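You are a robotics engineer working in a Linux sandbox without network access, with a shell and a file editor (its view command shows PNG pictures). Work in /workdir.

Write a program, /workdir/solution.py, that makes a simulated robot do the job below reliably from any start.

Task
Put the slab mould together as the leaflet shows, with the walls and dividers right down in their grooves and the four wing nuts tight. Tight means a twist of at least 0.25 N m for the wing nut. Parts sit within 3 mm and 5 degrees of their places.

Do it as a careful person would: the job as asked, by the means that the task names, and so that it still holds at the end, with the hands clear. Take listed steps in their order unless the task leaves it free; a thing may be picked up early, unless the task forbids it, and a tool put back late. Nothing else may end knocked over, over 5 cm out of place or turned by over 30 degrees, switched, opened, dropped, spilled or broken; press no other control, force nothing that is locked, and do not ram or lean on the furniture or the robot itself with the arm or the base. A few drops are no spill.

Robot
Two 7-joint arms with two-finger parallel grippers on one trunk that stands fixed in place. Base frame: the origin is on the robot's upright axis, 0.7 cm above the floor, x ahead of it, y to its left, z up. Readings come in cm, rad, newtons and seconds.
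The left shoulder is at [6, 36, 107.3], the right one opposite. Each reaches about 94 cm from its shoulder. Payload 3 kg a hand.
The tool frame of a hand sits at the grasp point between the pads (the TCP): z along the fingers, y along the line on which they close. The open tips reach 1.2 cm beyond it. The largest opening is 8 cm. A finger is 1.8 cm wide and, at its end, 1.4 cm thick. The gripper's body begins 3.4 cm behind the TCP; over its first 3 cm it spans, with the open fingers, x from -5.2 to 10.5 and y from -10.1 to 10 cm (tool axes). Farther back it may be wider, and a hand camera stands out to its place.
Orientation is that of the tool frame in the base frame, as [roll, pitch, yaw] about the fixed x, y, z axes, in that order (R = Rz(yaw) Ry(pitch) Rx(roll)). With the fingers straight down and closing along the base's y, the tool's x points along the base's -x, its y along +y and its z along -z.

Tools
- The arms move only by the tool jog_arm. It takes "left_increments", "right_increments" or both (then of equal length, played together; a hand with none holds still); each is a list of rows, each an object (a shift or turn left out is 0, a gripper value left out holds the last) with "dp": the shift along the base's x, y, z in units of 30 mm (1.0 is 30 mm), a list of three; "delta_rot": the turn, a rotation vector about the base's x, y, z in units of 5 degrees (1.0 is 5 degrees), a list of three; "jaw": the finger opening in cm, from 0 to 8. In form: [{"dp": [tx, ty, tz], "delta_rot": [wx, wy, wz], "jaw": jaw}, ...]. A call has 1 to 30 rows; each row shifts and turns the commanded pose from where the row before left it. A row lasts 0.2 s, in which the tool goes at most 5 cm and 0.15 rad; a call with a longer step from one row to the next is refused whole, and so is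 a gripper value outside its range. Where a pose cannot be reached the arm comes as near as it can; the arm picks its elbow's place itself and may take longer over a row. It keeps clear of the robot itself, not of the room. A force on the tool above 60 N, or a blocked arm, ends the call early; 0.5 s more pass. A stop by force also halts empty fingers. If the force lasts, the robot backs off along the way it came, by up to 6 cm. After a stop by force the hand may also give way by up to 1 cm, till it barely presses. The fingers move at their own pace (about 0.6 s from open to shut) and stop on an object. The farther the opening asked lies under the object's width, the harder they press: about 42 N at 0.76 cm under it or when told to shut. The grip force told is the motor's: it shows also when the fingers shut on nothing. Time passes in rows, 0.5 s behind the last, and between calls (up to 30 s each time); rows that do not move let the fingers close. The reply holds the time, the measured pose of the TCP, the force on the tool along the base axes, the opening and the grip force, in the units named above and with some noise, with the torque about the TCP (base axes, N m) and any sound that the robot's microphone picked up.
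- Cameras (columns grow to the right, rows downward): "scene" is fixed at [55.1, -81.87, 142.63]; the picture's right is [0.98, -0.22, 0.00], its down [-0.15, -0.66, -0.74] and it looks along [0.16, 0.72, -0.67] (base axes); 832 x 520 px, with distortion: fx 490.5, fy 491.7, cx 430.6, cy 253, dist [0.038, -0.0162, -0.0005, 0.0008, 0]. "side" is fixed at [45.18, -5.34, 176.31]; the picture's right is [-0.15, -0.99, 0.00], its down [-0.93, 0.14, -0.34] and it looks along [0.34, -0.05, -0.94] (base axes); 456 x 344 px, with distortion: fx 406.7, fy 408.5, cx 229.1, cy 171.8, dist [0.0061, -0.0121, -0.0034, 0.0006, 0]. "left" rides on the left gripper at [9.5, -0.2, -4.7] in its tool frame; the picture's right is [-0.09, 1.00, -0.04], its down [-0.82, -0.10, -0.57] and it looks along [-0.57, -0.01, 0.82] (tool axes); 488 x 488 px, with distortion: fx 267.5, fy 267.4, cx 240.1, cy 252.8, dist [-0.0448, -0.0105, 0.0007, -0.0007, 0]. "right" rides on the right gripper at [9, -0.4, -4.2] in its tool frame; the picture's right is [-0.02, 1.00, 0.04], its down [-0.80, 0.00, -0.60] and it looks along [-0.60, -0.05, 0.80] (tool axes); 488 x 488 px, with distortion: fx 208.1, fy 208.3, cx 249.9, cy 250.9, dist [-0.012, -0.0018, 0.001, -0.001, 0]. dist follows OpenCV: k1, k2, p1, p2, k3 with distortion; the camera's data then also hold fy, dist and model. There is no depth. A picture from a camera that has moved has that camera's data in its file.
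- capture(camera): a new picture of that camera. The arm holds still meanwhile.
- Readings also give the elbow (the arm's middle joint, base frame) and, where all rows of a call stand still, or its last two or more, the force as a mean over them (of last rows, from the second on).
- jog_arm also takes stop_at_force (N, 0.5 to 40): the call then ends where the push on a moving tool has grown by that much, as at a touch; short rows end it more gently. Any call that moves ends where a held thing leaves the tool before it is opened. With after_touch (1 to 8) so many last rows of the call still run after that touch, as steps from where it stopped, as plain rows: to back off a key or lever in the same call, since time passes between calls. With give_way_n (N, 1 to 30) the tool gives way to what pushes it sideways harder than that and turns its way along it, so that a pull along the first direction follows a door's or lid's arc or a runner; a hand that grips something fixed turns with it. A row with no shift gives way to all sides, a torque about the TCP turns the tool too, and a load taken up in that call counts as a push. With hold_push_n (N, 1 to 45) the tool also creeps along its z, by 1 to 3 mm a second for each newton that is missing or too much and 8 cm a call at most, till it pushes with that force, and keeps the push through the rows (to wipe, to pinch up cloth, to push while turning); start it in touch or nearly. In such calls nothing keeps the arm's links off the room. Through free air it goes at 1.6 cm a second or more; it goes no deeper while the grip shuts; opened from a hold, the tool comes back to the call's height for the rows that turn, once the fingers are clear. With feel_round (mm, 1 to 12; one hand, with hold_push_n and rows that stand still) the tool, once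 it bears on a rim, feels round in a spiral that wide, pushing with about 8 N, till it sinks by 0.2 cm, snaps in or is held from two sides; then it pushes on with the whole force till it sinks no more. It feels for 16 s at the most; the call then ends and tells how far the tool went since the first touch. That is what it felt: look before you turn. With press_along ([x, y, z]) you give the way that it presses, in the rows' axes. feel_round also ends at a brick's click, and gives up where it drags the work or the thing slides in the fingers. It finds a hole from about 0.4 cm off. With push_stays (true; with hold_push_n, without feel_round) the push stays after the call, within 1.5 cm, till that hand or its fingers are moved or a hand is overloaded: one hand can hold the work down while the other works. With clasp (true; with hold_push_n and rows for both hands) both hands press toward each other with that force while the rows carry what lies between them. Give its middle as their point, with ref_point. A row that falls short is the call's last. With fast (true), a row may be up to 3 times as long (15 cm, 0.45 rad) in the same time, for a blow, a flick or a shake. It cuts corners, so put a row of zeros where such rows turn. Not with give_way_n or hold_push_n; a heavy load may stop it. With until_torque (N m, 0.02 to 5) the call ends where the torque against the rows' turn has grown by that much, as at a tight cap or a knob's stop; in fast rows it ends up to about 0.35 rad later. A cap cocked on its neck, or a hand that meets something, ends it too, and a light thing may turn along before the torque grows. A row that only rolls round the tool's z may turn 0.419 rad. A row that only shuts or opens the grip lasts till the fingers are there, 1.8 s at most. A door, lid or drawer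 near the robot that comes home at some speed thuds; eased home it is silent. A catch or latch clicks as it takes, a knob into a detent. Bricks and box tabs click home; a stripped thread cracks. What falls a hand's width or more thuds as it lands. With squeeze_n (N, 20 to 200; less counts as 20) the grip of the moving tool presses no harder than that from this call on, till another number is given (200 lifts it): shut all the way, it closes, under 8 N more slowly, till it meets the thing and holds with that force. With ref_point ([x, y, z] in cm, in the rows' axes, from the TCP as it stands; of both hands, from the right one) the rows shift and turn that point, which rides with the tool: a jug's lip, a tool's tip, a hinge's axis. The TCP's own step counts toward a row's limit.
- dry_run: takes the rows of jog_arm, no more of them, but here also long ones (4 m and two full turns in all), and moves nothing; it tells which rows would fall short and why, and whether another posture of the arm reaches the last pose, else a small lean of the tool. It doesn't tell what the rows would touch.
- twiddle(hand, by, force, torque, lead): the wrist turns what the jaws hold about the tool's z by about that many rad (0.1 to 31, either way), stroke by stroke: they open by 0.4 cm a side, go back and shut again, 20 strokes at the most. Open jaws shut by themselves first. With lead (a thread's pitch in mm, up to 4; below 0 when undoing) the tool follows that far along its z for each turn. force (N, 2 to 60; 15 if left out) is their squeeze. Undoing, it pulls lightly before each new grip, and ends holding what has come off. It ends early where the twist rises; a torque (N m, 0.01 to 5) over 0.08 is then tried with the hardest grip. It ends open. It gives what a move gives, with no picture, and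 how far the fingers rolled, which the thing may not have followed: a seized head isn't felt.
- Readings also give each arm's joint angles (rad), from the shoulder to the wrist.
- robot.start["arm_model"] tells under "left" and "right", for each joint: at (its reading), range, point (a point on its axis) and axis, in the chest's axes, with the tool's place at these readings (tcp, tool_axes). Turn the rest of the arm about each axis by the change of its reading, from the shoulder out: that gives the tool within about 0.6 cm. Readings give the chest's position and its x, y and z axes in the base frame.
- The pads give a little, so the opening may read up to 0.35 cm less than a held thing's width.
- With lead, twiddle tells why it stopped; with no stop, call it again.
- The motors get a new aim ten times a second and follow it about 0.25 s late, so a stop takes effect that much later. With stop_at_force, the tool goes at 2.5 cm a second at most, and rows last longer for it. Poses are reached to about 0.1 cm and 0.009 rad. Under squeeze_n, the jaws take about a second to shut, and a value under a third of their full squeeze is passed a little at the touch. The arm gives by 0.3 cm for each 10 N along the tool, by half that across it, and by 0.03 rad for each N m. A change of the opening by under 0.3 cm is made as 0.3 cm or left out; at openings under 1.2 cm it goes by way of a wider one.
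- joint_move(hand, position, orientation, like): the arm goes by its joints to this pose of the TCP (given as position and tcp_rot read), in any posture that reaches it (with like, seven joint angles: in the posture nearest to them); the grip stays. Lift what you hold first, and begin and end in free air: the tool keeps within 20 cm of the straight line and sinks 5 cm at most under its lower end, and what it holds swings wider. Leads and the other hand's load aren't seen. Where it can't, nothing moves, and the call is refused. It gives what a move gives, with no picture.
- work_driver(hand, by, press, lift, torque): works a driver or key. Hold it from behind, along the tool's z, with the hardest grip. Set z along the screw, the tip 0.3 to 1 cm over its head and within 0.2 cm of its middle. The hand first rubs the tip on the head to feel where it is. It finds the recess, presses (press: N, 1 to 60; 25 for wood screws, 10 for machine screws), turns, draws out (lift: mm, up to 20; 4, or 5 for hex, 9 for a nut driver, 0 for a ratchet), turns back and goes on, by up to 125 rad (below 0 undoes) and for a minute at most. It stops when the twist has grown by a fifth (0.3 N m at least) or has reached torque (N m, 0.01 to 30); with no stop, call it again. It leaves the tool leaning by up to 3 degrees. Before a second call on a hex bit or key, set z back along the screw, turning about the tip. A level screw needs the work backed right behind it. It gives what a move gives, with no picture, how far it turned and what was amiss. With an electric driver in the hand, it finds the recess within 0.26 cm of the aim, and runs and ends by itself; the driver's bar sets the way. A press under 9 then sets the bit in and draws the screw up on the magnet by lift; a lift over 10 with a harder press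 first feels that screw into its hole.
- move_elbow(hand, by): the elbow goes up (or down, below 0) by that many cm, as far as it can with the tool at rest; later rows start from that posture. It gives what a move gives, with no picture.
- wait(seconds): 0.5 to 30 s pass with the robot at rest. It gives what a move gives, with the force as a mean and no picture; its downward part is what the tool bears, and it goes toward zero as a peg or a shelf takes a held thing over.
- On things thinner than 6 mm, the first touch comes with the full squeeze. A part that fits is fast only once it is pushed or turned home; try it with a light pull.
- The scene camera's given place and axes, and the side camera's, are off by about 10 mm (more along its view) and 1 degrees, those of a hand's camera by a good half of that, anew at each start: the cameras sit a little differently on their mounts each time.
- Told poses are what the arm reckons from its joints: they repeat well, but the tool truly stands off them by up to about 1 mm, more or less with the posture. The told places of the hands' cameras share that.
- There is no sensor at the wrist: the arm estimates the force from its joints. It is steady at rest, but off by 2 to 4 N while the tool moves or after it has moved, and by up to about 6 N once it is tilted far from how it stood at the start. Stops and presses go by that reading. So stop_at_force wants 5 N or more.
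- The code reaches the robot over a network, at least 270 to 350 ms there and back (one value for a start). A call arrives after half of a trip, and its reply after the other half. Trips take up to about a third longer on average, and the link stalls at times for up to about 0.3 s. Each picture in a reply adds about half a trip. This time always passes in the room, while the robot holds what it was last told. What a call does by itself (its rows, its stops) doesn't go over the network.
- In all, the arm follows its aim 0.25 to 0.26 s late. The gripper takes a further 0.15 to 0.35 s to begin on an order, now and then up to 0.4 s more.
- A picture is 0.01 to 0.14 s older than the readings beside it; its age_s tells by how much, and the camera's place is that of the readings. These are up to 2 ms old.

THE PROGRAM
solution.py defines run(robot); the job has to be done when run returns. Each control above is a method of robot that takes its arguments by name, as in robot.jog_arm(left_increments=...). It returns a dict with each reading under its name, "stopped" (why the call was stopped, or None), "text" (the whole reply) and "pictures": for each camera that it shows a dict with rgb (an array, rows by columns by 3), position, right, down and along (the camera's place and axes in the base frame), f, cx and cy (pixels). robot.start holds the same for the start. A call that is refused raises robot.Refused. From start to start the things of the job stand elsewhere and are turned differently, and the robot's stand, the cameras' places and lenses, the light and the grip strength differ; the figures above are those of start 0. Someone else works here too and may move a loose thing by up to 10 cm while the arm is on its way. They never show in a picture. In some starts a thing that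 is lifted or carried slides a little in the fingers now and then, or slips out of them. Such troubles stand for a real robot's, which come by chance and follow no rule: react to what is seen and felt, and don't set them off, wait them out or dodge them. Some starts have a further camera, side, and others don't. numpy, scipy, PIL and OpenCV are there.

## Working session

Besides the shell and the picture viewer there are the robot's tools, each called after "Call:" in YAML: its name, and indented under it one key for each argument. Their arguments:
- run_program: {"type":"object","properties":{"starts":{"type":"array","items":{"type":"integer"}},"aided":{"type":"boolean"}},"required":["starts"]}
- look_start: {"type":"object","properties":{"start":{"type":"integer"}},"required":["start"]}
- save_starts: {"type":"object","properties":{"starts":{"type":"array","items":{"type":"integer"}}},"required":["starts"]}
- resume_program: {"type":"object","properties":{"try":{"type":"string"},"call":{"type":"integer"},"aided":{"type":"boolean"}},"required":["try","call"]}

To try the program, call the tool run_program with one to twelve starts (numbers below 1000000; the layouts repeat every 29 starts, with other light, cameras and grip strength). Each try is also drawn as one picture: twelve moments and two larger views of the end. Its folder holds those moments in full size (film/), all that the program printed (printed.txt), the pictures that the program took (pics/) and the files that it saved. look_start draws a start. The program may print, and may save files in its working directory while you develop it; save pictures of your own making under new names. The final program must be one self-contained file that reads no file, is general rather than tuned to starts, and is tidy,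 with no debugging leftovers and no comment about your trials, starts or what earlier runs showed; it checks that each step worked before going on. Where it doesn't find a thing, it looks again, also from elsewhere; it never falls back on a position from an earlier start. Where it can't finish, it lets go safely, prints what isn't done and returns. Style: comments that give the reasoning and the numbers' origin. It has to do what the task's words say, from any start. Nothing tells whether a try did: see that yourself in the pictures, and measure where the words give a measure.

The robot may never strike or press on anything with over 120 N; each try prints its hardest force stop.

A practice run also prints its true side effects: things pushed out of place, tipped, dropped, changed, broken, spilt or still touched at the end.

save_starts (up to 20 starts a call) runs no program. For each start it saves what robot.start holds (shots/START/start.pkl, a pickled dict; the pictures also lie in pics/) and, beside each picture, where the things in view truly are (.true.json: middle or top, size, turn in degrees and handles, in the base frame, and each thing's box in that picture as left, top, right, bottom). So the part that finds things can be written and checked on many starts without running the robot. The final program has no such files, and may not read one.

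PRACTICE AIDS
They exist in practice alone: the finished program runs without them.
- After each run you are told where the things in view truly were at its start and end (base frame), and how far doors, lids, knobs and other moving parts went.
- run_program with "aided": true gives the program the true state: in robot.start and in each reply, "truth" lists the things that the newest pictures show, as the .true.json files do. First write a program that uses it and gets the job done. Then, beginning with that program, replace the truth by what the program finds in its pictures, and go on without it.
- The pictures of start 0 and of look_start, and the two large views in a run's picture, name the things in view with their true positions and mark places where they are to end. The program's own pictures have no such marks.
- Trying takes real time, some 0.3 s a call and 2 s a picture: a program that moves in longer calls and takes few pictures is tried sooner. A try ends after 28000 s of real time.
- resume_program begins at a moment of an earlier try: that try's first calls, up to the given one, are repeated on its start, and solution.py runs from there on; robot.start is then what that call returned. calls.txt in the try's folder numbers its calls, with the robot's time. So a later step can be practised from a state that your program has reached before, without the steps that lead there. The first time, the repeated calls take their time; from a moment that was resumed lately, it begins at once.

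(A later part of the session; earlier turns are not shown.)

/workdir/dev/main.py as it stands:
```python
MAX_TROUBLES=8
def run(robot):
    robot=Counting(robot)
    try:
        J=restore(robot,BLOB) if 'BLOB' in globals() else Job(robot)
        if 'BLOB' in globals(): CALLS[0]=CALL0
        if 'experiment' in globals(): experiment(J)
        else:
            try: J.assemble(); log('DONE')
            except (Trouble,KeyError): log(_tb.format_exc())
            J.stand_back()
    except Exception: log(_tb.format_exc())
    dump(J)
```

```bash
cd /workdir && wc -l src/*.py && cat build.sh resume.sh && cat dev/ed.py && cat dev/nf.py
```

```text
   100 src/a_geom.py
   179 src/b1_shapes.py
   212 src/b2_view.py
   381 src/b3_search.py
   255 src/c_arm.py
   268 src/d_scene.py
   395 src/e_handling.py
   571 src/f_job.py
  2361 total
#!/bin/bash
cd /workdir; cat src/[a-f]*.py dev/wrap.py ${1:-dev/main.py} > solution.py; python3 -c "import solution"; python3 -m pyflakes solution.py 2>/dev/null | head
#!/bin/bash
# resume.sh RUN CALL [experiment.py]
cd /workdir; ./build.sh; python3 - <<E
import pickle
N=pickle.load(open('runs/$1/shots.pkl','rb'))[1]
open('solution.py','a').write('\nCALL0=$2\nBLOB='+repr(N['cp'][$2])+'\n')
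E
[ -n "$3" ] && cat $3 >> solution.py; python3 -c "import solution"; ls -la solution.py
def sub(f,a,b):
    import glob
    f=glob.glob('/workdir/src/'+f+'*')[0] if '/' not in f else f
    s=open(f).read(); assert s.count(a)==1,(f,s.count(a),a); open(f,'w').write(s.replace(a,b))
def cut(f,a,b,new):
    """replace from a up to (not including) b"""
    import glob
    f=glob.glob('/workdir/src/'+f+'*')[0] if '/' not in f else f
    s=open(f).read(); assert s.count(a)==1,(f,s.count(a),a); i=s.index(a); j=s.index(b,i+1) if b else len(s); open(f,'w').write(s[:i]+new+s[j:])
def strokes(self, material, others):
    """The picture's most distinct straight edges that border on the material and
    belong to no known body, each as the rays to its two ends."""
    detector, bright = cv2.createLineSegmentDetector(), np.uint8(255 * self.light ** (1 / 2.2))
    ends = np.concatenate([detector.detect(bright[..., channel].copy())[0] for channel in (0, 2)]).reshape(-1, 2, 2)
    line, across = np.linspace(ends[:, 0], ends[:, 1], 9), unit(ends[:, 1] - ends[:, 0])[:, ::-1] * (1, -1)
    colours, likeness = ([sample(image, line + way * across).mean(0) for way in (-1.5, 1.5)]
                         for image in (np.log(self.light + 0.02), self.likeness(material)))
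    points = np.concatenate([body.points for body in others])
    known = KDTree(self.project(points[self.sees(points, others, -0.05)]))
    strengths = ramp(np.linalg.norm(colours[1] - colours[0], axis=1), 0.3, 0.8)   # less is wood grain
    strengths *= (np.maximum(*likeness) > 0.2) & (np.median(known.query(line)[0], axis=0) > 2.5)
    best = np.argsort(-strengths * np.linalg.norm(ends[:, 1] - ends[:, 0], axis=1))[:60]
    ends=ends[best]; self.st=strengths[best]
    self.ends=ends
    flat = cv2.undistortPoints(((ends - self.middle) / self.focal).reshape(-1, 1, 2), np.eye(3), np.array(self.distortion))
    return unit(np.c_[flat[:, 0], np.ones(len(flat))] @ self.pose[:3, :3].T).reshape(-1, 2, 3), strengths[best]
from scipy.spatial import KDTree
View.strokes=strokes

class Strokes:
    """The straight edges in several pictures. Each tells of a plane through its camera."""

    def __init__(self, views, material, others):
        self.rays, strengths = map(np.concatenate, zip(*(view.strokes(material, others) for view in views)))
        owners = np.repeat(np.eye(len(views)), 60, axis=0)
        self.eyes, self.owners = owners @ [view.pose[:3, 3] for view in views], np.float32(owners * strengths[:, None])
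        self.normals = unit(np.cross(self.rays[:, 0], self.rays[:, 1]))
        self.aheads, self.asides = unit(self.rays.sum(1)), unit(self.rays[:, 1] - self.rays[:, 0])
        self.halves = np.linalg.norm(self.rays[:, 1] - self.rays[:, 0], axis=1) / np.linalg.norm(self.rays.sum(1), axis=1)

    def cover(self, lines, within):
        """How well each line in space, given by its ends, coincides with each stroke."""
        off, ahead, aside = (np.float32(lines @ axes.T - (self.eyes * axes).sum(1)) for axes in (self.normals, self.aheads, self.asides))
        places = aside / ahead.clip(1)
        overlap = np.ptp(places.clip(-self.halves, self.halves), axis=1)
        return overlap ** 2 / (np.ptp(places, axis=1) + 1e-6) / (2 * self.halves) * ramp(abs(off).max(1), 2 * within, within)

    def votes(self, lines, within):
        """How many views confirm each line."""
        return np.concatenate([(self.cover(some, within) @ self.owners).clip(0, 1).sum(1)
                               for some in np.array_split(lines, len(lines) // 500 + 1)])

    def lines(self, wanted):
        """Lines in space that three or more views agree on, the most distinct first."""
        reach = (self.eyes * self.normals).sum(1) - self.eyes @ self.normals.T
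        depths = reach[:, None] / (self.rays @ self.normals.T + 1e-9)
        i, j = np.nonzero(((depths > 8) & (depths < 50)).all(1) & (abs(self.normals @ self.normals.T) < 0.97))
        lines = self.eyes[i, None] + depths[i, :, j, None] * self.rays[i]
        keep = wanted(lines)
        lines, i, j = lines[keep], i[keep], j[keep]
        votes = self.votes(lines, 0.1)
        merits = (votes - 1.8) * np.linalg.norm(lines[:, 1] - lines[:, 0], axis=1)
        while merits.max(initial=0) > 0:
            best = merits.argmax()
            if DBG: print('  line',lines[best].ravel().round(1),merits.max().round(1),votes[merits.argmax()].round(1))
            yield lines[best]
            spent = self.cover(lines[best, None], 0.1)[0] > 0.3
            merits[spent[i] | spent[j]] = merits[best] = 0
DBG=0
def find_fallen(thing, views, others, bench, guesses=()):
    strokes, length = Strokes(views, MATERIALS[thing.kind], others), thing.shape.size[0]
    corners = np.array(box(*thing.shape.size))
    edges = np.array([pair for pair in itertools.combinations(corners, 2) if (pair[0] != pair[1]).sum() == 1 and pair[0][1]==pair[1][1] or thing.kind=='clamp bar' and (pair[0] != pair[1]).sum() == 1])
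    weights = np.linalg.norm(edges[:, 1] - edges[:, 0], axis=1) ** 0.5

    def room(points):
        return np.min([b.outside(points.reshape(-1, 3)) - 0.4 * (b.kind in ('table','board')) for b in others], axis=0).reshape(points.shape[:-1])

    def unknown(lines):
        sizes, heights = np.linalg.norm(lines[:, 1] - lines[:, 0], axis=1), lines[..., 2] - bench.height
        keep = (sizes > 0.25 * length) & (sizes < length + 1) & (abs(heights - 7) < 7).all(1) & (bench.inside(lines).max(1) > 1.5)
        gaps = room(np.linspace(*lines[keep].swapaxes(0, 1), 4))
        keep[keep] = (gaps.mean(0) > 0.22) & (gaps.min(0) > -0.3)
        return keep

    places = []
    for start, end in itertools.islice(strokes.lines(unknown), 8):
        frame, play = pose((start + end) / 2, turn(swing(X, end - start))), (length - np.linalg.norm(end - start)) / 2
        tries = np.array([frame @ pose(shift * X, turn(roll * X)) @ pose(corner * (0, 1, 1)) for roll in range(0, 360, 6)
                          for shift in np.linspace(-play, play, 2 * int(play/1.5+.7) + 1) for corner in corners[:2]])
        lines = np.array([apply(place, edges) for place in tries])
        free = room(np.array([apply(place, corners * (0.8, 0, 0.8)) for place in tries])).min(1) > -0.3
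        if free.any():
            merits = strokes.votes(lines[free].reshape(-1, 2, 3), 0.15).reshape(-1, len(edges)) @ weights
            places += zip(merits, tries[free])
    chosen = []
    for merit, place in sorted(places, key=lambda p: -p[0]):
        if len(chosen) < 12 and all(apart(place, other)[0] > 0.8 for other in chosen):
            chosen.append(place)
    fits = [fit_slab(thing.at(place), views, others, True) for place in chosen]
    if DBG: print([(f[0].centre.round(1),round(float(f[1]),2)) for f in fits])
    return max(fits, key=lambda f: f[1], default=(None, 0))
```

```bash
cd /workdir && cat src/a_geom.py src/b1_shapes.py src/b2_view.py
```

```text
"""Assemble the slab mould in the leaflet's order, using the two hand cameras.

Lengths are in cm and angles in degrees unless a name or comment says otherwise.
A pose is a 4 x 4 matrix in the robot's base frame.
"""
import collections
import contextlib
import copy
import functools
import itertools

import cv2
import numpy as np
from scipy import ndimage
from scipy.spatial import ConvexHull
from scipy.spatial.transform import Rotation

X, Y, Z = np.eye(3)


class Trouble(Exception):
    """A step did not go as planned; the caller looks again and retries."""


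# --------------------------------------------------------------------------
# Poses
# --------------------------------------------------------------------------

def unit(v):
    v = np.asarray(v, float)
    return v / (np.linalg.norm(v, axis=-1, keepdims=True) + 1e-12)


def turn(rotvec):
    """Rotation matrix of a rotation vector given in degrees."""
    return cv2.Rodrigues(np.radians(np.asarray(rotvec, float)))[0]


def rotvec_of(rotation):
    return np.degrees(Rotation.from_matrix(rotation).as_rotvec())


def pose(at=(0, 0, 0), rotation=None):
    result = np.eye(4)
    result[:3, 3] = at
    if rotation is not None:
        result[:3, :3] = rotation
    return result


def inverse(p):
    return pose(-p[:3, :3].T @ p[:3, 3], p[:3, :3].T)


def apply(p, points):
    return np.asarray(points, float) @ p[:3, :3].T + p[:3, 3]


def shifted(p, by):
    return pose(p[:3, 3] + by, p[:3, :3])


def nudged(p, step):
    """The pose after a shift step[:3] and a turn step[3:6] in its own axes."""
    return p @ pose(step[:3], turn(step[3:6]))


def heading(v):
    return float(np.degrees(np.arctan2(v[1], v[0])))


def angle_between(a, b):
    return float(np.degrees(np.arccos(np.clip(unit(a) @ unit(b), -1, 1))))


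def swing(a, b):
    """Rotation vector of the shortest turn from direction a to direction b."""
    return unit(np.cross(a, b)) * angle_between(a, b)


def wrapped(angle, about=0.0):
    return (angle - about + 180) % 360 - 180 + about


def apart(a, b):
    """Distance and angle between two poses."""
    return (float(np.linalg.norm(a[:3, 3] - b[:3, 3])),
            float(np.linalg.norm(rotvec_of(a[:3, :3] @ b[:3, :3].T))))


def between(a, b, share):
    return pose(a[:3, 3] + share * (b[:3, 3] - a[:3, 3]),
                turn(share * rotvec_of(b[:3, :3] @ a[:3, :3].T)) @ a[:3, :3])


def hand_pose(at, yaw=0.0, lean=0.0):
    """Fingers down, the camera facing `yaw`; `lean` swings the tips that way."""
    return pose(at, turn(yaw * Z) @ turn(-lean * Y) @ np.diag([-1.0, 1.0, -1.0]))




# --------------------------------------------------------------------------
# Shapes of the kit and of the gripper
# --------------------------------------------------------------------------

class Shape:
    """A union of convex solids, with sample points along its outer edges."""

    def __init__(self, solids, scale=1.0, spacing=0.5, above=-np.inf):
        self.solids = [np.unique(np.array(corners, float), axis=0) for corners in solids]
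        hulls = [np.unique(ConvexHull(corners).equations.round(6), axis=0) for corners in self.solids]
        self.planes = np.concatenate(hulls)
        self.firsts = np.cumsum([0] + [len(planes) for planes in hulls[:-1]])
        points, normals = [], []
        for corners, planes in zip(self.solids, hulls):
            touching = abs(corners @ planes[:, :3].T + planes[:, 3]) < 1e-3
            for pair in itertools.combinations(range(len(planes)), 2):
                ends = corners[touching[:, pair].all(1)]
                if len(ends) == 2:
                    count = int(np.linalg.norm(ends[1] - ends[0]) / spacing) + 1
                    points += list(ends[0] + np.outer((np.arange(count) + 0.5) / count, ends[1] - ends[0]))
                    normals += [planes[pair, :3]] * count
        points, normals = np.array(points), np.array(normals)
        # Where another solid continues one of the two faces there is no edge.
        free = np.all([self.outside(points + np.array(mix) @ normals) > 0
                       for mix in ((0.02, 0.02), (0.02, -0.01), (-0.01, 0.02))], axis=0)
        free &= points[:, 2] > above
        self.points, self.normals = points[free], normals[free]
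        self.tangents = unit(np.cross(self.normals[:, 0], self.normals[:, 1]))
        # A blunt edge shows only where it is part of the outline.
        self.sharp = (self.normals[:, 0] * self.normals[:, 1]).sum(1) < 0.3
        self.scale = 1.0
        self.resize(scale)

    def resize(self, factor):
        self.scale *= factor
        self.points = self.points * factor
        self.planes[:, 3] *= factor
        self.solids = [corners * factor for corners in self.solids]
        self.corners = np.concatenate(self.solids)
        self.low, self.high = self.corners.min(0), self.corners.max(0)
        self.size = self.high - self.low

    def outside(self, points):
        """How far points lie outside (a lower bound; below 0 inside)."""
        heights = points @ self.planes[:, :3].T + self.planes[:, 3]
        return np.maximum.reduceat(heights, self.firsts, axis=1).min(1)

    def hides(self, eye, points, margin):
        """Which lines of sight from the eye to the points pass through the shape."""
        rays = (points - eye).T + 1e-9
        a, b = (self.low - margin - eye)[:, None] / rays, (self.high + margin - eye)[:, None] / rays
        hidden = np.minimum(a, b).max(0, initial=0) < np.maximum(a, b).min(0, initial=1)
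        if hidden.any():   # only lines through the bounding box need the full test
            rate = rays.T[hidden] @ self.planes[:, :3].T + 1e-12
            crossing = (margin - self.planes[:, :3] @ eye - self.planes[:, 3]) / rate
            enters = np.maximum.reduceat(np.where(rate < 0, crossing, 0), self.firsts, axis=1).clip(0, None)
            leaves = np.minimum.reduceat(np.where(rate > 0, crossing, 1), self.firsts, axis=1).clip(None, 1)
            hidden[hidden] = (enters < leaves).any(1)
        return hidden


class Body:
    """A shape of some kind at a pose."""

    def __init__(self, kind, shape, at):
        self.kind, self.shape, self.pose = kind, shape, at

    def at(self, other_pose):
        return Body(self.kind, self.shape, other_pose)

    @property
    def centre(self):
        return self.pose[:3, 3]

    @property
    def points(self):
        return apply(self.pose, self.shape.points)

    @property
    def corners(self):
        return apply(self.pose, self.shape.corners)

    def outside(self, points):
        return self.shape.outside(apply(inverse(self.pose), points))

    def hides(self, eye, points, margin):
        back = inverse(self.pose)
        return self.shape.hides(apply(back, eye), apply(back, points), margin)

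    def gap(self, others, enough=1.0):
        """The smallest distance to other bodies, counted up to `enough`."""
        least = enough
        for other in others:
            for a, b in ((self, other), (other, self)):
                points = apply(inverse(a.pose) @ b.pose, b.shape.points)
                near = ((points > a.shape.low - enough) & (points < a.shape.high + enough)).all(1)
                if near.any():
                    least = min(least, a.shape.outside(points[near]).min())
        return least


def box(*spans):
    """Corners of a box; each span is (low, high), or a length about zero."""
    return list(itertools.product(*[s if np.ndim(s) else (-s / 2, s / 2) for s in spans]))


def rod(x, y, diameter, heights, sides=12):
    return [(x + diameter / 2 * np.cos(a), y + diameter / 2 * np.sin(a), z)
            for a in np.arange(sides) * 2 * np.pi / sides for z in heights]


def combed(size, at, width, y=None, z=None):
    """The three blocks that two cuts of this width at x = -at and +at leave."""
    spans = ((-size[0] / 2, -at - width / 2), 2 * at - width, (at + width / 2, size[0] / 2))
    return [box(span, y or size[1], z or size[2]) for span in spans]


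# The kit's proportions, for a base 29.6 long. Kits differ in size by some
# percent, all parts alike, so the scale is measured on the base. The base's
# origin is the middle of its white floor, a part's origin is its own middle.
SIZES = {"base": (29.6, 23.2, 2.25), "long wall": (26.9, 1.2, 5.6), "short wall": (16.2, 1.2, 5.6),
         "white divider": (22.2, 0.4, 4.9), "blue divider": (15.16, 0.4, 4.9),
         "clamp bar": (23.4, 2.2, 1.3), "wing nut": (3.6, 1.5, 2.1)}
FLOOR = box(21.04, 15.06, (0, 0)) + box(21.1, 15.12, (-0.6, -0.03))
GROOVE_DEPTH = 0.6
STUDS = [(x, y) for x in (-11.25, 11.25) for y in (-10.25, 10.25)]
STUD_TOP = 7.25
WING = ((0.55, -0.85), (1.8, -0.15), (1.8, 0.65), (1.45, 1.05), (1.0, 1.05), (0.55, -0.15))
SOLIDS = {
    "floor": [FLOOR],
    "base": [box(29.5, 23.1, (-2.25, -GROOVE_DEPTH)), FLOOR]
    + [box(29.5, (8.92 * s, 11.55 * s), (-GROOVE_DEPTH, -0.04)) for s in (-1, 1)]
    + [box((13.54 * s, 14.75 * s), 17.84, (-GROOVE_DEPTH, -0.04)) for s in (-1, 1)]
    + [rod(x, y, 0.6, (0, STUD_TOP), 8) for x, y in STUDS],
    # A wall's grooves are on its +y face.
    "long wall": [box(26.9, (-0.6, 0.1), 5.6)] + combed(SIZES["long wall"], 11.25, 1.35, y=(0.1, 0.6)),
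    "short wall": [box(16.2, (-0.6, 0.1), 5.6)] + combed(SIZES["short wall"], 2.617, 0.52, y=(0.1, 0.6)),
    # White dividers are slotted from above, blue ones from below.
    "white divider": [box(22.2, 0.4, (-2.45, 0))] + combed(SIZES["white divider"], 3.617, 0.5, z=(0, 2.45)),
    "blue divider": [box(15.16, 0.4, (0, 2.45))] + combed(SIZES["blue divider"], 2.617, 0.5, z=(-2.45, 0)),
    "clamp bar": [box(*SIZES["clamp bar"])],
    "wing nut": [rod(0, 0, 1.5, (-1.05, -0.15))]
    + [[(s * x, y, z) for x, z in WING for y in (-0.2, 0.2)] for s in (-1, 1)],
}
STUD_TIP = Shape([rod(0, 0, 0.6, (-0.9, -0.15), 16) + rod(0, 0, 0.42, (0,), 16)], spacing=0.06)

# The boards on which the parts are laid out, both 32 long: the width, the thickness of
# what stands in the rack, and the places of the rack's pairs of blocks.
BOARDS = ((21, 1.2, [*itertools.product((-8, -3), (-8.5, 8.5)), *itertools.product((2.5, 7.5), (0.5, 11.5))]),
          (26, 0.4, [*itertools.product((-10, -5.8), (-8, 8)), *itertools.product((-1.6, 2.6), (-5.5, 5.5))]))
BOARD, RACK = 0.78, 2.2   # their heights


def board_solids(width, thickness, places, slack=0.0):
    """A board with its rack; with slack, what rests on it or in the rack is clear of it."""
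    spans = [(s * (thickness / 2 + 0.1 + slack / 2), s * (thickness / 2 + 0.7)) for s in (-1, 1)]
    return [box(width, 32, (-slack, BOARD - slack))] + [
        box(np.add(x, span), (y - 0.8, y + 0.8), (BOARD - slack, RACK - slack / 2)) for x, y in places for span in spans]


@functools.lru_cache(maxsize=None)
def finger_shape(opening):
    """Both fingers in the tool frame: pads 1.8 x 1.4, thickening toward the body."""
    inner = opening / 2
    return Shape([[(x, s * (inner + y), z) for x in (-wide, wide) for y, z in outline] for s in (-1, 1)
                  for wide, outline in ((0.9, ((0, 1.2), (1.4, 1.2), (1.45, -0.6), (0, -0.6))),
                                        (1.05, ((0, -0.6), (1.5, -0.6), (2.6, -2.3), (2.6, -3.4), (0, -3.4))))],
                 spacing=0.3)


PALM = Shape([box(4.2, 20.4, (-10, -3.4)), box((-5.2, -2), 3.2, (-8.4, -4.4))])
WRIST = Shape([box((2, 11), 3.2, (-9, -4.6)), rod(0, 0, 11, (-28, -10), 8)], spacing=1.0)


def gripper(tool, opening):
    """Fingers, palm, and the wrist with its camera, as bodies."""
    return [Body("hand", shape, tool) for shape in (finger_shape(round(opening, 1)), PALM, WRIST)]


# --------------------------------------------------------------------------
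# Pictures, and fitting shapes to their edges
# --------------------------------------------------------------------------

class View:
    """One picture of a hand camera, with the camera's pose and the hands in it."""

    def __init__(self, picture, arm, hands):
        self.arm, self.hands = arm, hands
        # Blur mixes light linearly, so edges are only unbiased with the gamma undone.
        self.light = (picture["rgb"].astype(np.float32) / 255) ** 2.2
        u, _, vt = np.linalg.svd(np.column_stack([picture["right"], picture["down"], picture["along"]]))
        self.told = pose(picture["position"], u @ vt)
        self.trim = np.zeros(6)   # the arm's own error in this posture
        self.focal = np.array([picture["f"], picture.get("fy", picture["f"])])
        self.middle = np.array([picture["cx"], picture["cy"]])
        self.distortion = picture.get("dist", np.zeros(5))
        self.materials = {}

    @property
    def pose(self):
        return nudged(self.told, self.arm.mount + self.trim)

    def project(self, points):
        local = apply(inverse(self.pose), points)
        x, y = (np.clip(local[..., k] / np.maximum(local[..., 2], 1e-3), -1.5, 1.5) for k in (0, 1))
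        k1, k2, p1, p2, k3 = self.distortion
        r = np.minimum(x * x + y * y, 2.5)
        radial = 1 + r * (k1 + r * (k2 + r * k3))
        pixels = np.stack([x * radial + 2 * p1 * x * y + p2 * (r + 2 * x * x),
                           y * radial + 2 * p2 * x * y + p1 * (r + 2 * y * y)], -1) * self.focal + self.middle
        return np.where((r < 2.2)[..., None], pixels, -1000.0)

    def framed(self, pixels):
        return ((pixels > 3) & (pixels < np.array(self.light.shape[1::-1]) - 4)).all(-1)

    def sees(self, points, bodies=(), margin=0.1):
        """Which points are in the picture, and behind neither a hand nor a body."""
        eye = self.pose[:3, 3]
        seen = self.framed(self.project(points))
        for body in self.hands + list(bodies):
            if seen.any():
                seen[seen] = ~body.hides(eye, points[seen], 0.25 if body.kind == "hand" else margin)
        return seen

    def likeness(self, material):
        """A picture of how much each pixel looks like the material, from 0 to 1.

        Colours are log ratios against the base's white floor. Wood and brass have
        red over blue by 0.3 or more; the table has green over red by 0.2. Blue plastic
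        has blue over the mean of the others by 0.2 or more, even in a sheen, the grey
        boards by up to 0.14. Light comes from above, so weighing by brightness sets top
        faces off from side faces.
        """
        if material not in self.materials:
            red, green, blue = np.moveaxis(np.log(self.light / self.arm.white + 0.01) / 2.2, 2, 0)
            bright = np.exp(np.maximum(red, blue)).clip(0, 1.2)
            warm, cold = ramp(red - blue, 0.05, 0.3), ramp(blue - (red + green) / 2, 0.14, 0.28)
            tint = np.maximum(abs(red - green), abs(red - blue))
            slope = ndimage.gaussian_gradient_magnitude(green, 1.5) + ndimage.gaussian_gradient_magnitude(tint, 1.5)
            self.materials[material] = np.float32({
                "plain": ramp(slope, 0.05, 0.03) * (1 - warm) * (1 - cold),
                "pale wood": warm * bright, "dark wood": warm, "blue": cold * bright,
                "white": ramp(tint, 0.2, 0.1) * ramp(bright, 0.45, 1.1),
                "brass": warm * ramp(2 * green - red - blue, -0.02, 0.12),
                "table": ramp(green - red, 0.07, 0.13) * ramp(green - blue, -0.09, -0.04),
                "floor": ramp(np.exp(blue), 0.3, 0.75) - ramp(red - green, 0.1, 0.25)}[material])
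        return self.materials[material]

    def edges(self, body, others):
        """The body's visible edge points: their pixels, the edge's normal in the
        picture, and the pixels along that normal per cm that the point moves."""
        shape, eye = body.shape, self.pose[:3, 3]
        facing = np.einsum("nkc,nc->nk", shape.normals, apply(inverse(body.pose), eye) - shape.points) > 0
        shown = np.flatnonzero(facing.any(1) & (shape.sharp | ~facing.all(1)))
        lifted = apply(body.pose, shape.points[shown] + 0.02 * shape.normals[shown].sum(1))
        shown = shown[self.sees(lifted, [b for b in others if b is not body]) & ~body.hides(eye, lifted, 0)]
        points = apply(body.pose, shape.points[shown])
        pixels = self.project(points)
        slopes = (self.project(points[:, None] + 0.01 * np.eye(3)) - pixels[:, None]) / 0.01
        along = np.einsum("nc,ncp->np", shape.tangents[shown] @ body.pose[:3, :3].T, slopes)
        across = unit(along[:, ::-1] * (1, -1))
        # An edge that points at the camera has no length in the picture.
        keep = np.linalg.norm(along, axis=1) > 0.25 * np.linalg.norm(slopes, axis=(1, 2))
        return points[keep], pixels[keep], across[keep], np.einsum("ncp,np->nc", slopes, across)[keep]

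    def contrast(self, pixels, across, reach, dark=0.02):
        """Relative change of colour per pixel, in half-pixel steps across each edge.
        Edges between colours dimmer than `dark` count for little."""
        steps = np.arange(-2 * reach - 2, 2 * reach + 3) / 2
        line = pixels[:, None] + steps[:, None] * across[:, None]
        colours = sum(sample(self.light, line + k * across[:, None, ::-1] * (1, -1)) for k in (-1, 0, 1)) / 3
        level = ndimage.uniform_filter1d(colours.mean(2), 25, axis=1, mode="reflect") + dark
        change = ndimage.gaussian_filter1d(colours, 1.2, axis=1, order=1, mode="nearest")
        # Wood grain and shadows change brightness only, so a change of hue counts double.
        brightening = unit(colours) * (change * unit(colours)).sum(2, keepdims=True)
        return (np.linalg.norm(2 * change - brightening, axis=2) / level)[:, 2:-2]

    def offsets(self, pixels, across, reach, dark=0.02):
        """Pixels from each predicted edge to the likeliest real one, and a weight."""
        contrast = self.contrast(pixels, across, reach, dark)
        before, here, after = contrast[:, :-2], contrast[:, 1:-1], contrast[:, 2:]
        steps = np.arange(1 - 2 * reach, 2 * reach) / 2
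        merit = np.where((here >= before) & (here > after), here * np.exp(-(steps / reach) ** 2), 0)
        best = (np.arange(len(pixels)), merit.argmax(1))
        peak = (before - after)[best] / np.minimum((before - 2 * here + after)[best], -1e-6) / 4
        return steps[best[1]] + peak.clip(-0.25, 0.25), edginess(merit[best])


def sample(image, pixels):
    pixels = pixels.astype(np.float32)
    return cv2.remap(image, pixels[..., 0], pixels[..., 1], cv2.INTER_LINEAR, borderMode=cv2.BORDER_REPLICATE)


def ramp(values, zero, one):
    return np.clip((values - zero) / (one - zero), 0, 1)


def edginess(contrast):
    """0 for grain and noise (under about 0.1 a pixel), toward 1 for a clear edge."""
    return contrast ** 2 / (contrast ** 2 + 0.2 ** 2)


def leverage(frame, points, gradients):
    """Pixels that edge points move per cm and per degree of a frame's own motion."""
    pulls = gradients @ frame[:3, :3]
    return np.hstack([pulls, np.radians(np.cross(apply(inverse(frame), points), pulls))])


def hunt(body, views, others, spread):
    """Coarse search: try random steps of the given spread, keep what lies best on edges."""
    spread, random = np.array(spread, float), np.random.default_rng(0)
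    for share in (1.0, 0.3):
        levers, profiles, reach = [], [], 40
        for view in views:
            points, pixels, across, gradients = view.edges(body, others)
            if len(points):
                levers.append(leverage(body.pose, points, gradients))
                profiles.append(edginess(view.contrast(pixels, across, reach)))
        if not levers:
            return
        levers, profiles = np.concatenate(levers), np.concatenate(profiles)
        steps = np.zeros((1, 6))
        for width, blur in ((1.0, 3.0), (0.4, 2.0), (0.15, 1.0), (0.06, 0.5)):
            smooth = ndimage.gaussian_filter1d(profiles, blur, axis=1)
            smooth[:, [0, -1]] = 0
            # Changing only some axes at a time keeps what is already right.
            jumps = random.normal(size=(1200, 6)) * spread * share * width * (random.random((1200, 6)) < 0.6)
            steps = np.vstack([steps, steps[random.integers(len(steps), size=1200)] + jumps])
            columns = np.rint(2 * (steps @ levers.T + reach)).astype(int).clip(0, 4 * reach)
            merit = smooth[np.arange(len(levers)), columns].mean(1)
            steps = steps[np.argsort(-merit)[:20]]
        body.pose = nudged(body.pose, steps[0])


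def refine(spreads, views, others, mount=None, trim=None, reaches=(4, 3, 2, 2), dark=0.02):
    """Least-squares fit of edges. `spreads` gives each free body the doubt about its
    pose (6 numbers, a 7th for its scale); `mount` and `trim` free the cameras too."""
    spreads = dict(spreads)
    bodies = list(spreads)
    if mount is not None:
        spreads.update({view.arm: mount for view in views})
    if trim is not None:
        spreads.update({view: trim for view in views})
    ends = np.cumsum([len(spread) for spread in spreads.values()])
    columns = {key: slice(end - len(spreads[key]), end) for key, end in zip(spreads, ends)}
    doubt = np.concatenate(list(spreads.values()))
    moved = np.zeros(len(doubt))
    for reach in reaches:
        blocks = []
        for view, body in itertools.product(views, bodies):
            points, pixels, across, gradients = view.edges(body, list(others) + bodies)
            if len(points):
                rows = np.zeros((len(points), len(doubt)))
                growth = ((points - body.centre) * gradients).sum(1)
                rows[:, columns[body]] = np.c_[leverage(body.pose, points, gradients), growth][:, :len(spreads[body])]
                for key in (view, view.arm):
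                    if key in columns:
                        rows[:, columns[key]] = -leverage(view.pose, points, gradients)
                blocks.append((rows * doubt, *view.offsets(pixels, across, reach, dark)))
        if not blocks:
            return
        rows, offsets, strength = map(np.concatenate, zip(*blocks))
        step = np.zeros(len(doubt))
        for _ in range(6):
            # Neighbouring points share their errors, so each counts as good to 1 px only.
            weight = strength / (1 + ((offsets - rows @ step) / (reach / 5)) ** 2)
            step = np.linalg.solve((rows.T * weight) @ rows + np.eye(len(doubt)), (rows.T * weight) @ offsets - moved)
        moved += step
        for key, span in columns.items():
            change = (step * doubt)[span]
            if isinstance(key, Body):
                key.pose = nudged(key.pose, change)
                if len(change) > 6:
                    key.shape.resize(1 + change[6])
            elif isinstance(key, View):
                key.trim += change
            else:
                key.mount += change


def edge_share(body, views, others):
    """The share of the body's visible edges that the pictures confirm."""
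    found = []
    for view in views:
        _, pixels, across, _ = view.edges(body, others)
        if len(pixels):
            offsets, strength = view.offsets(pixels, across, 3)
            found += list((abs(offsets) < 1.0) & (strength > 0.2))
    return sum(found) / (len(found) + 5)
```

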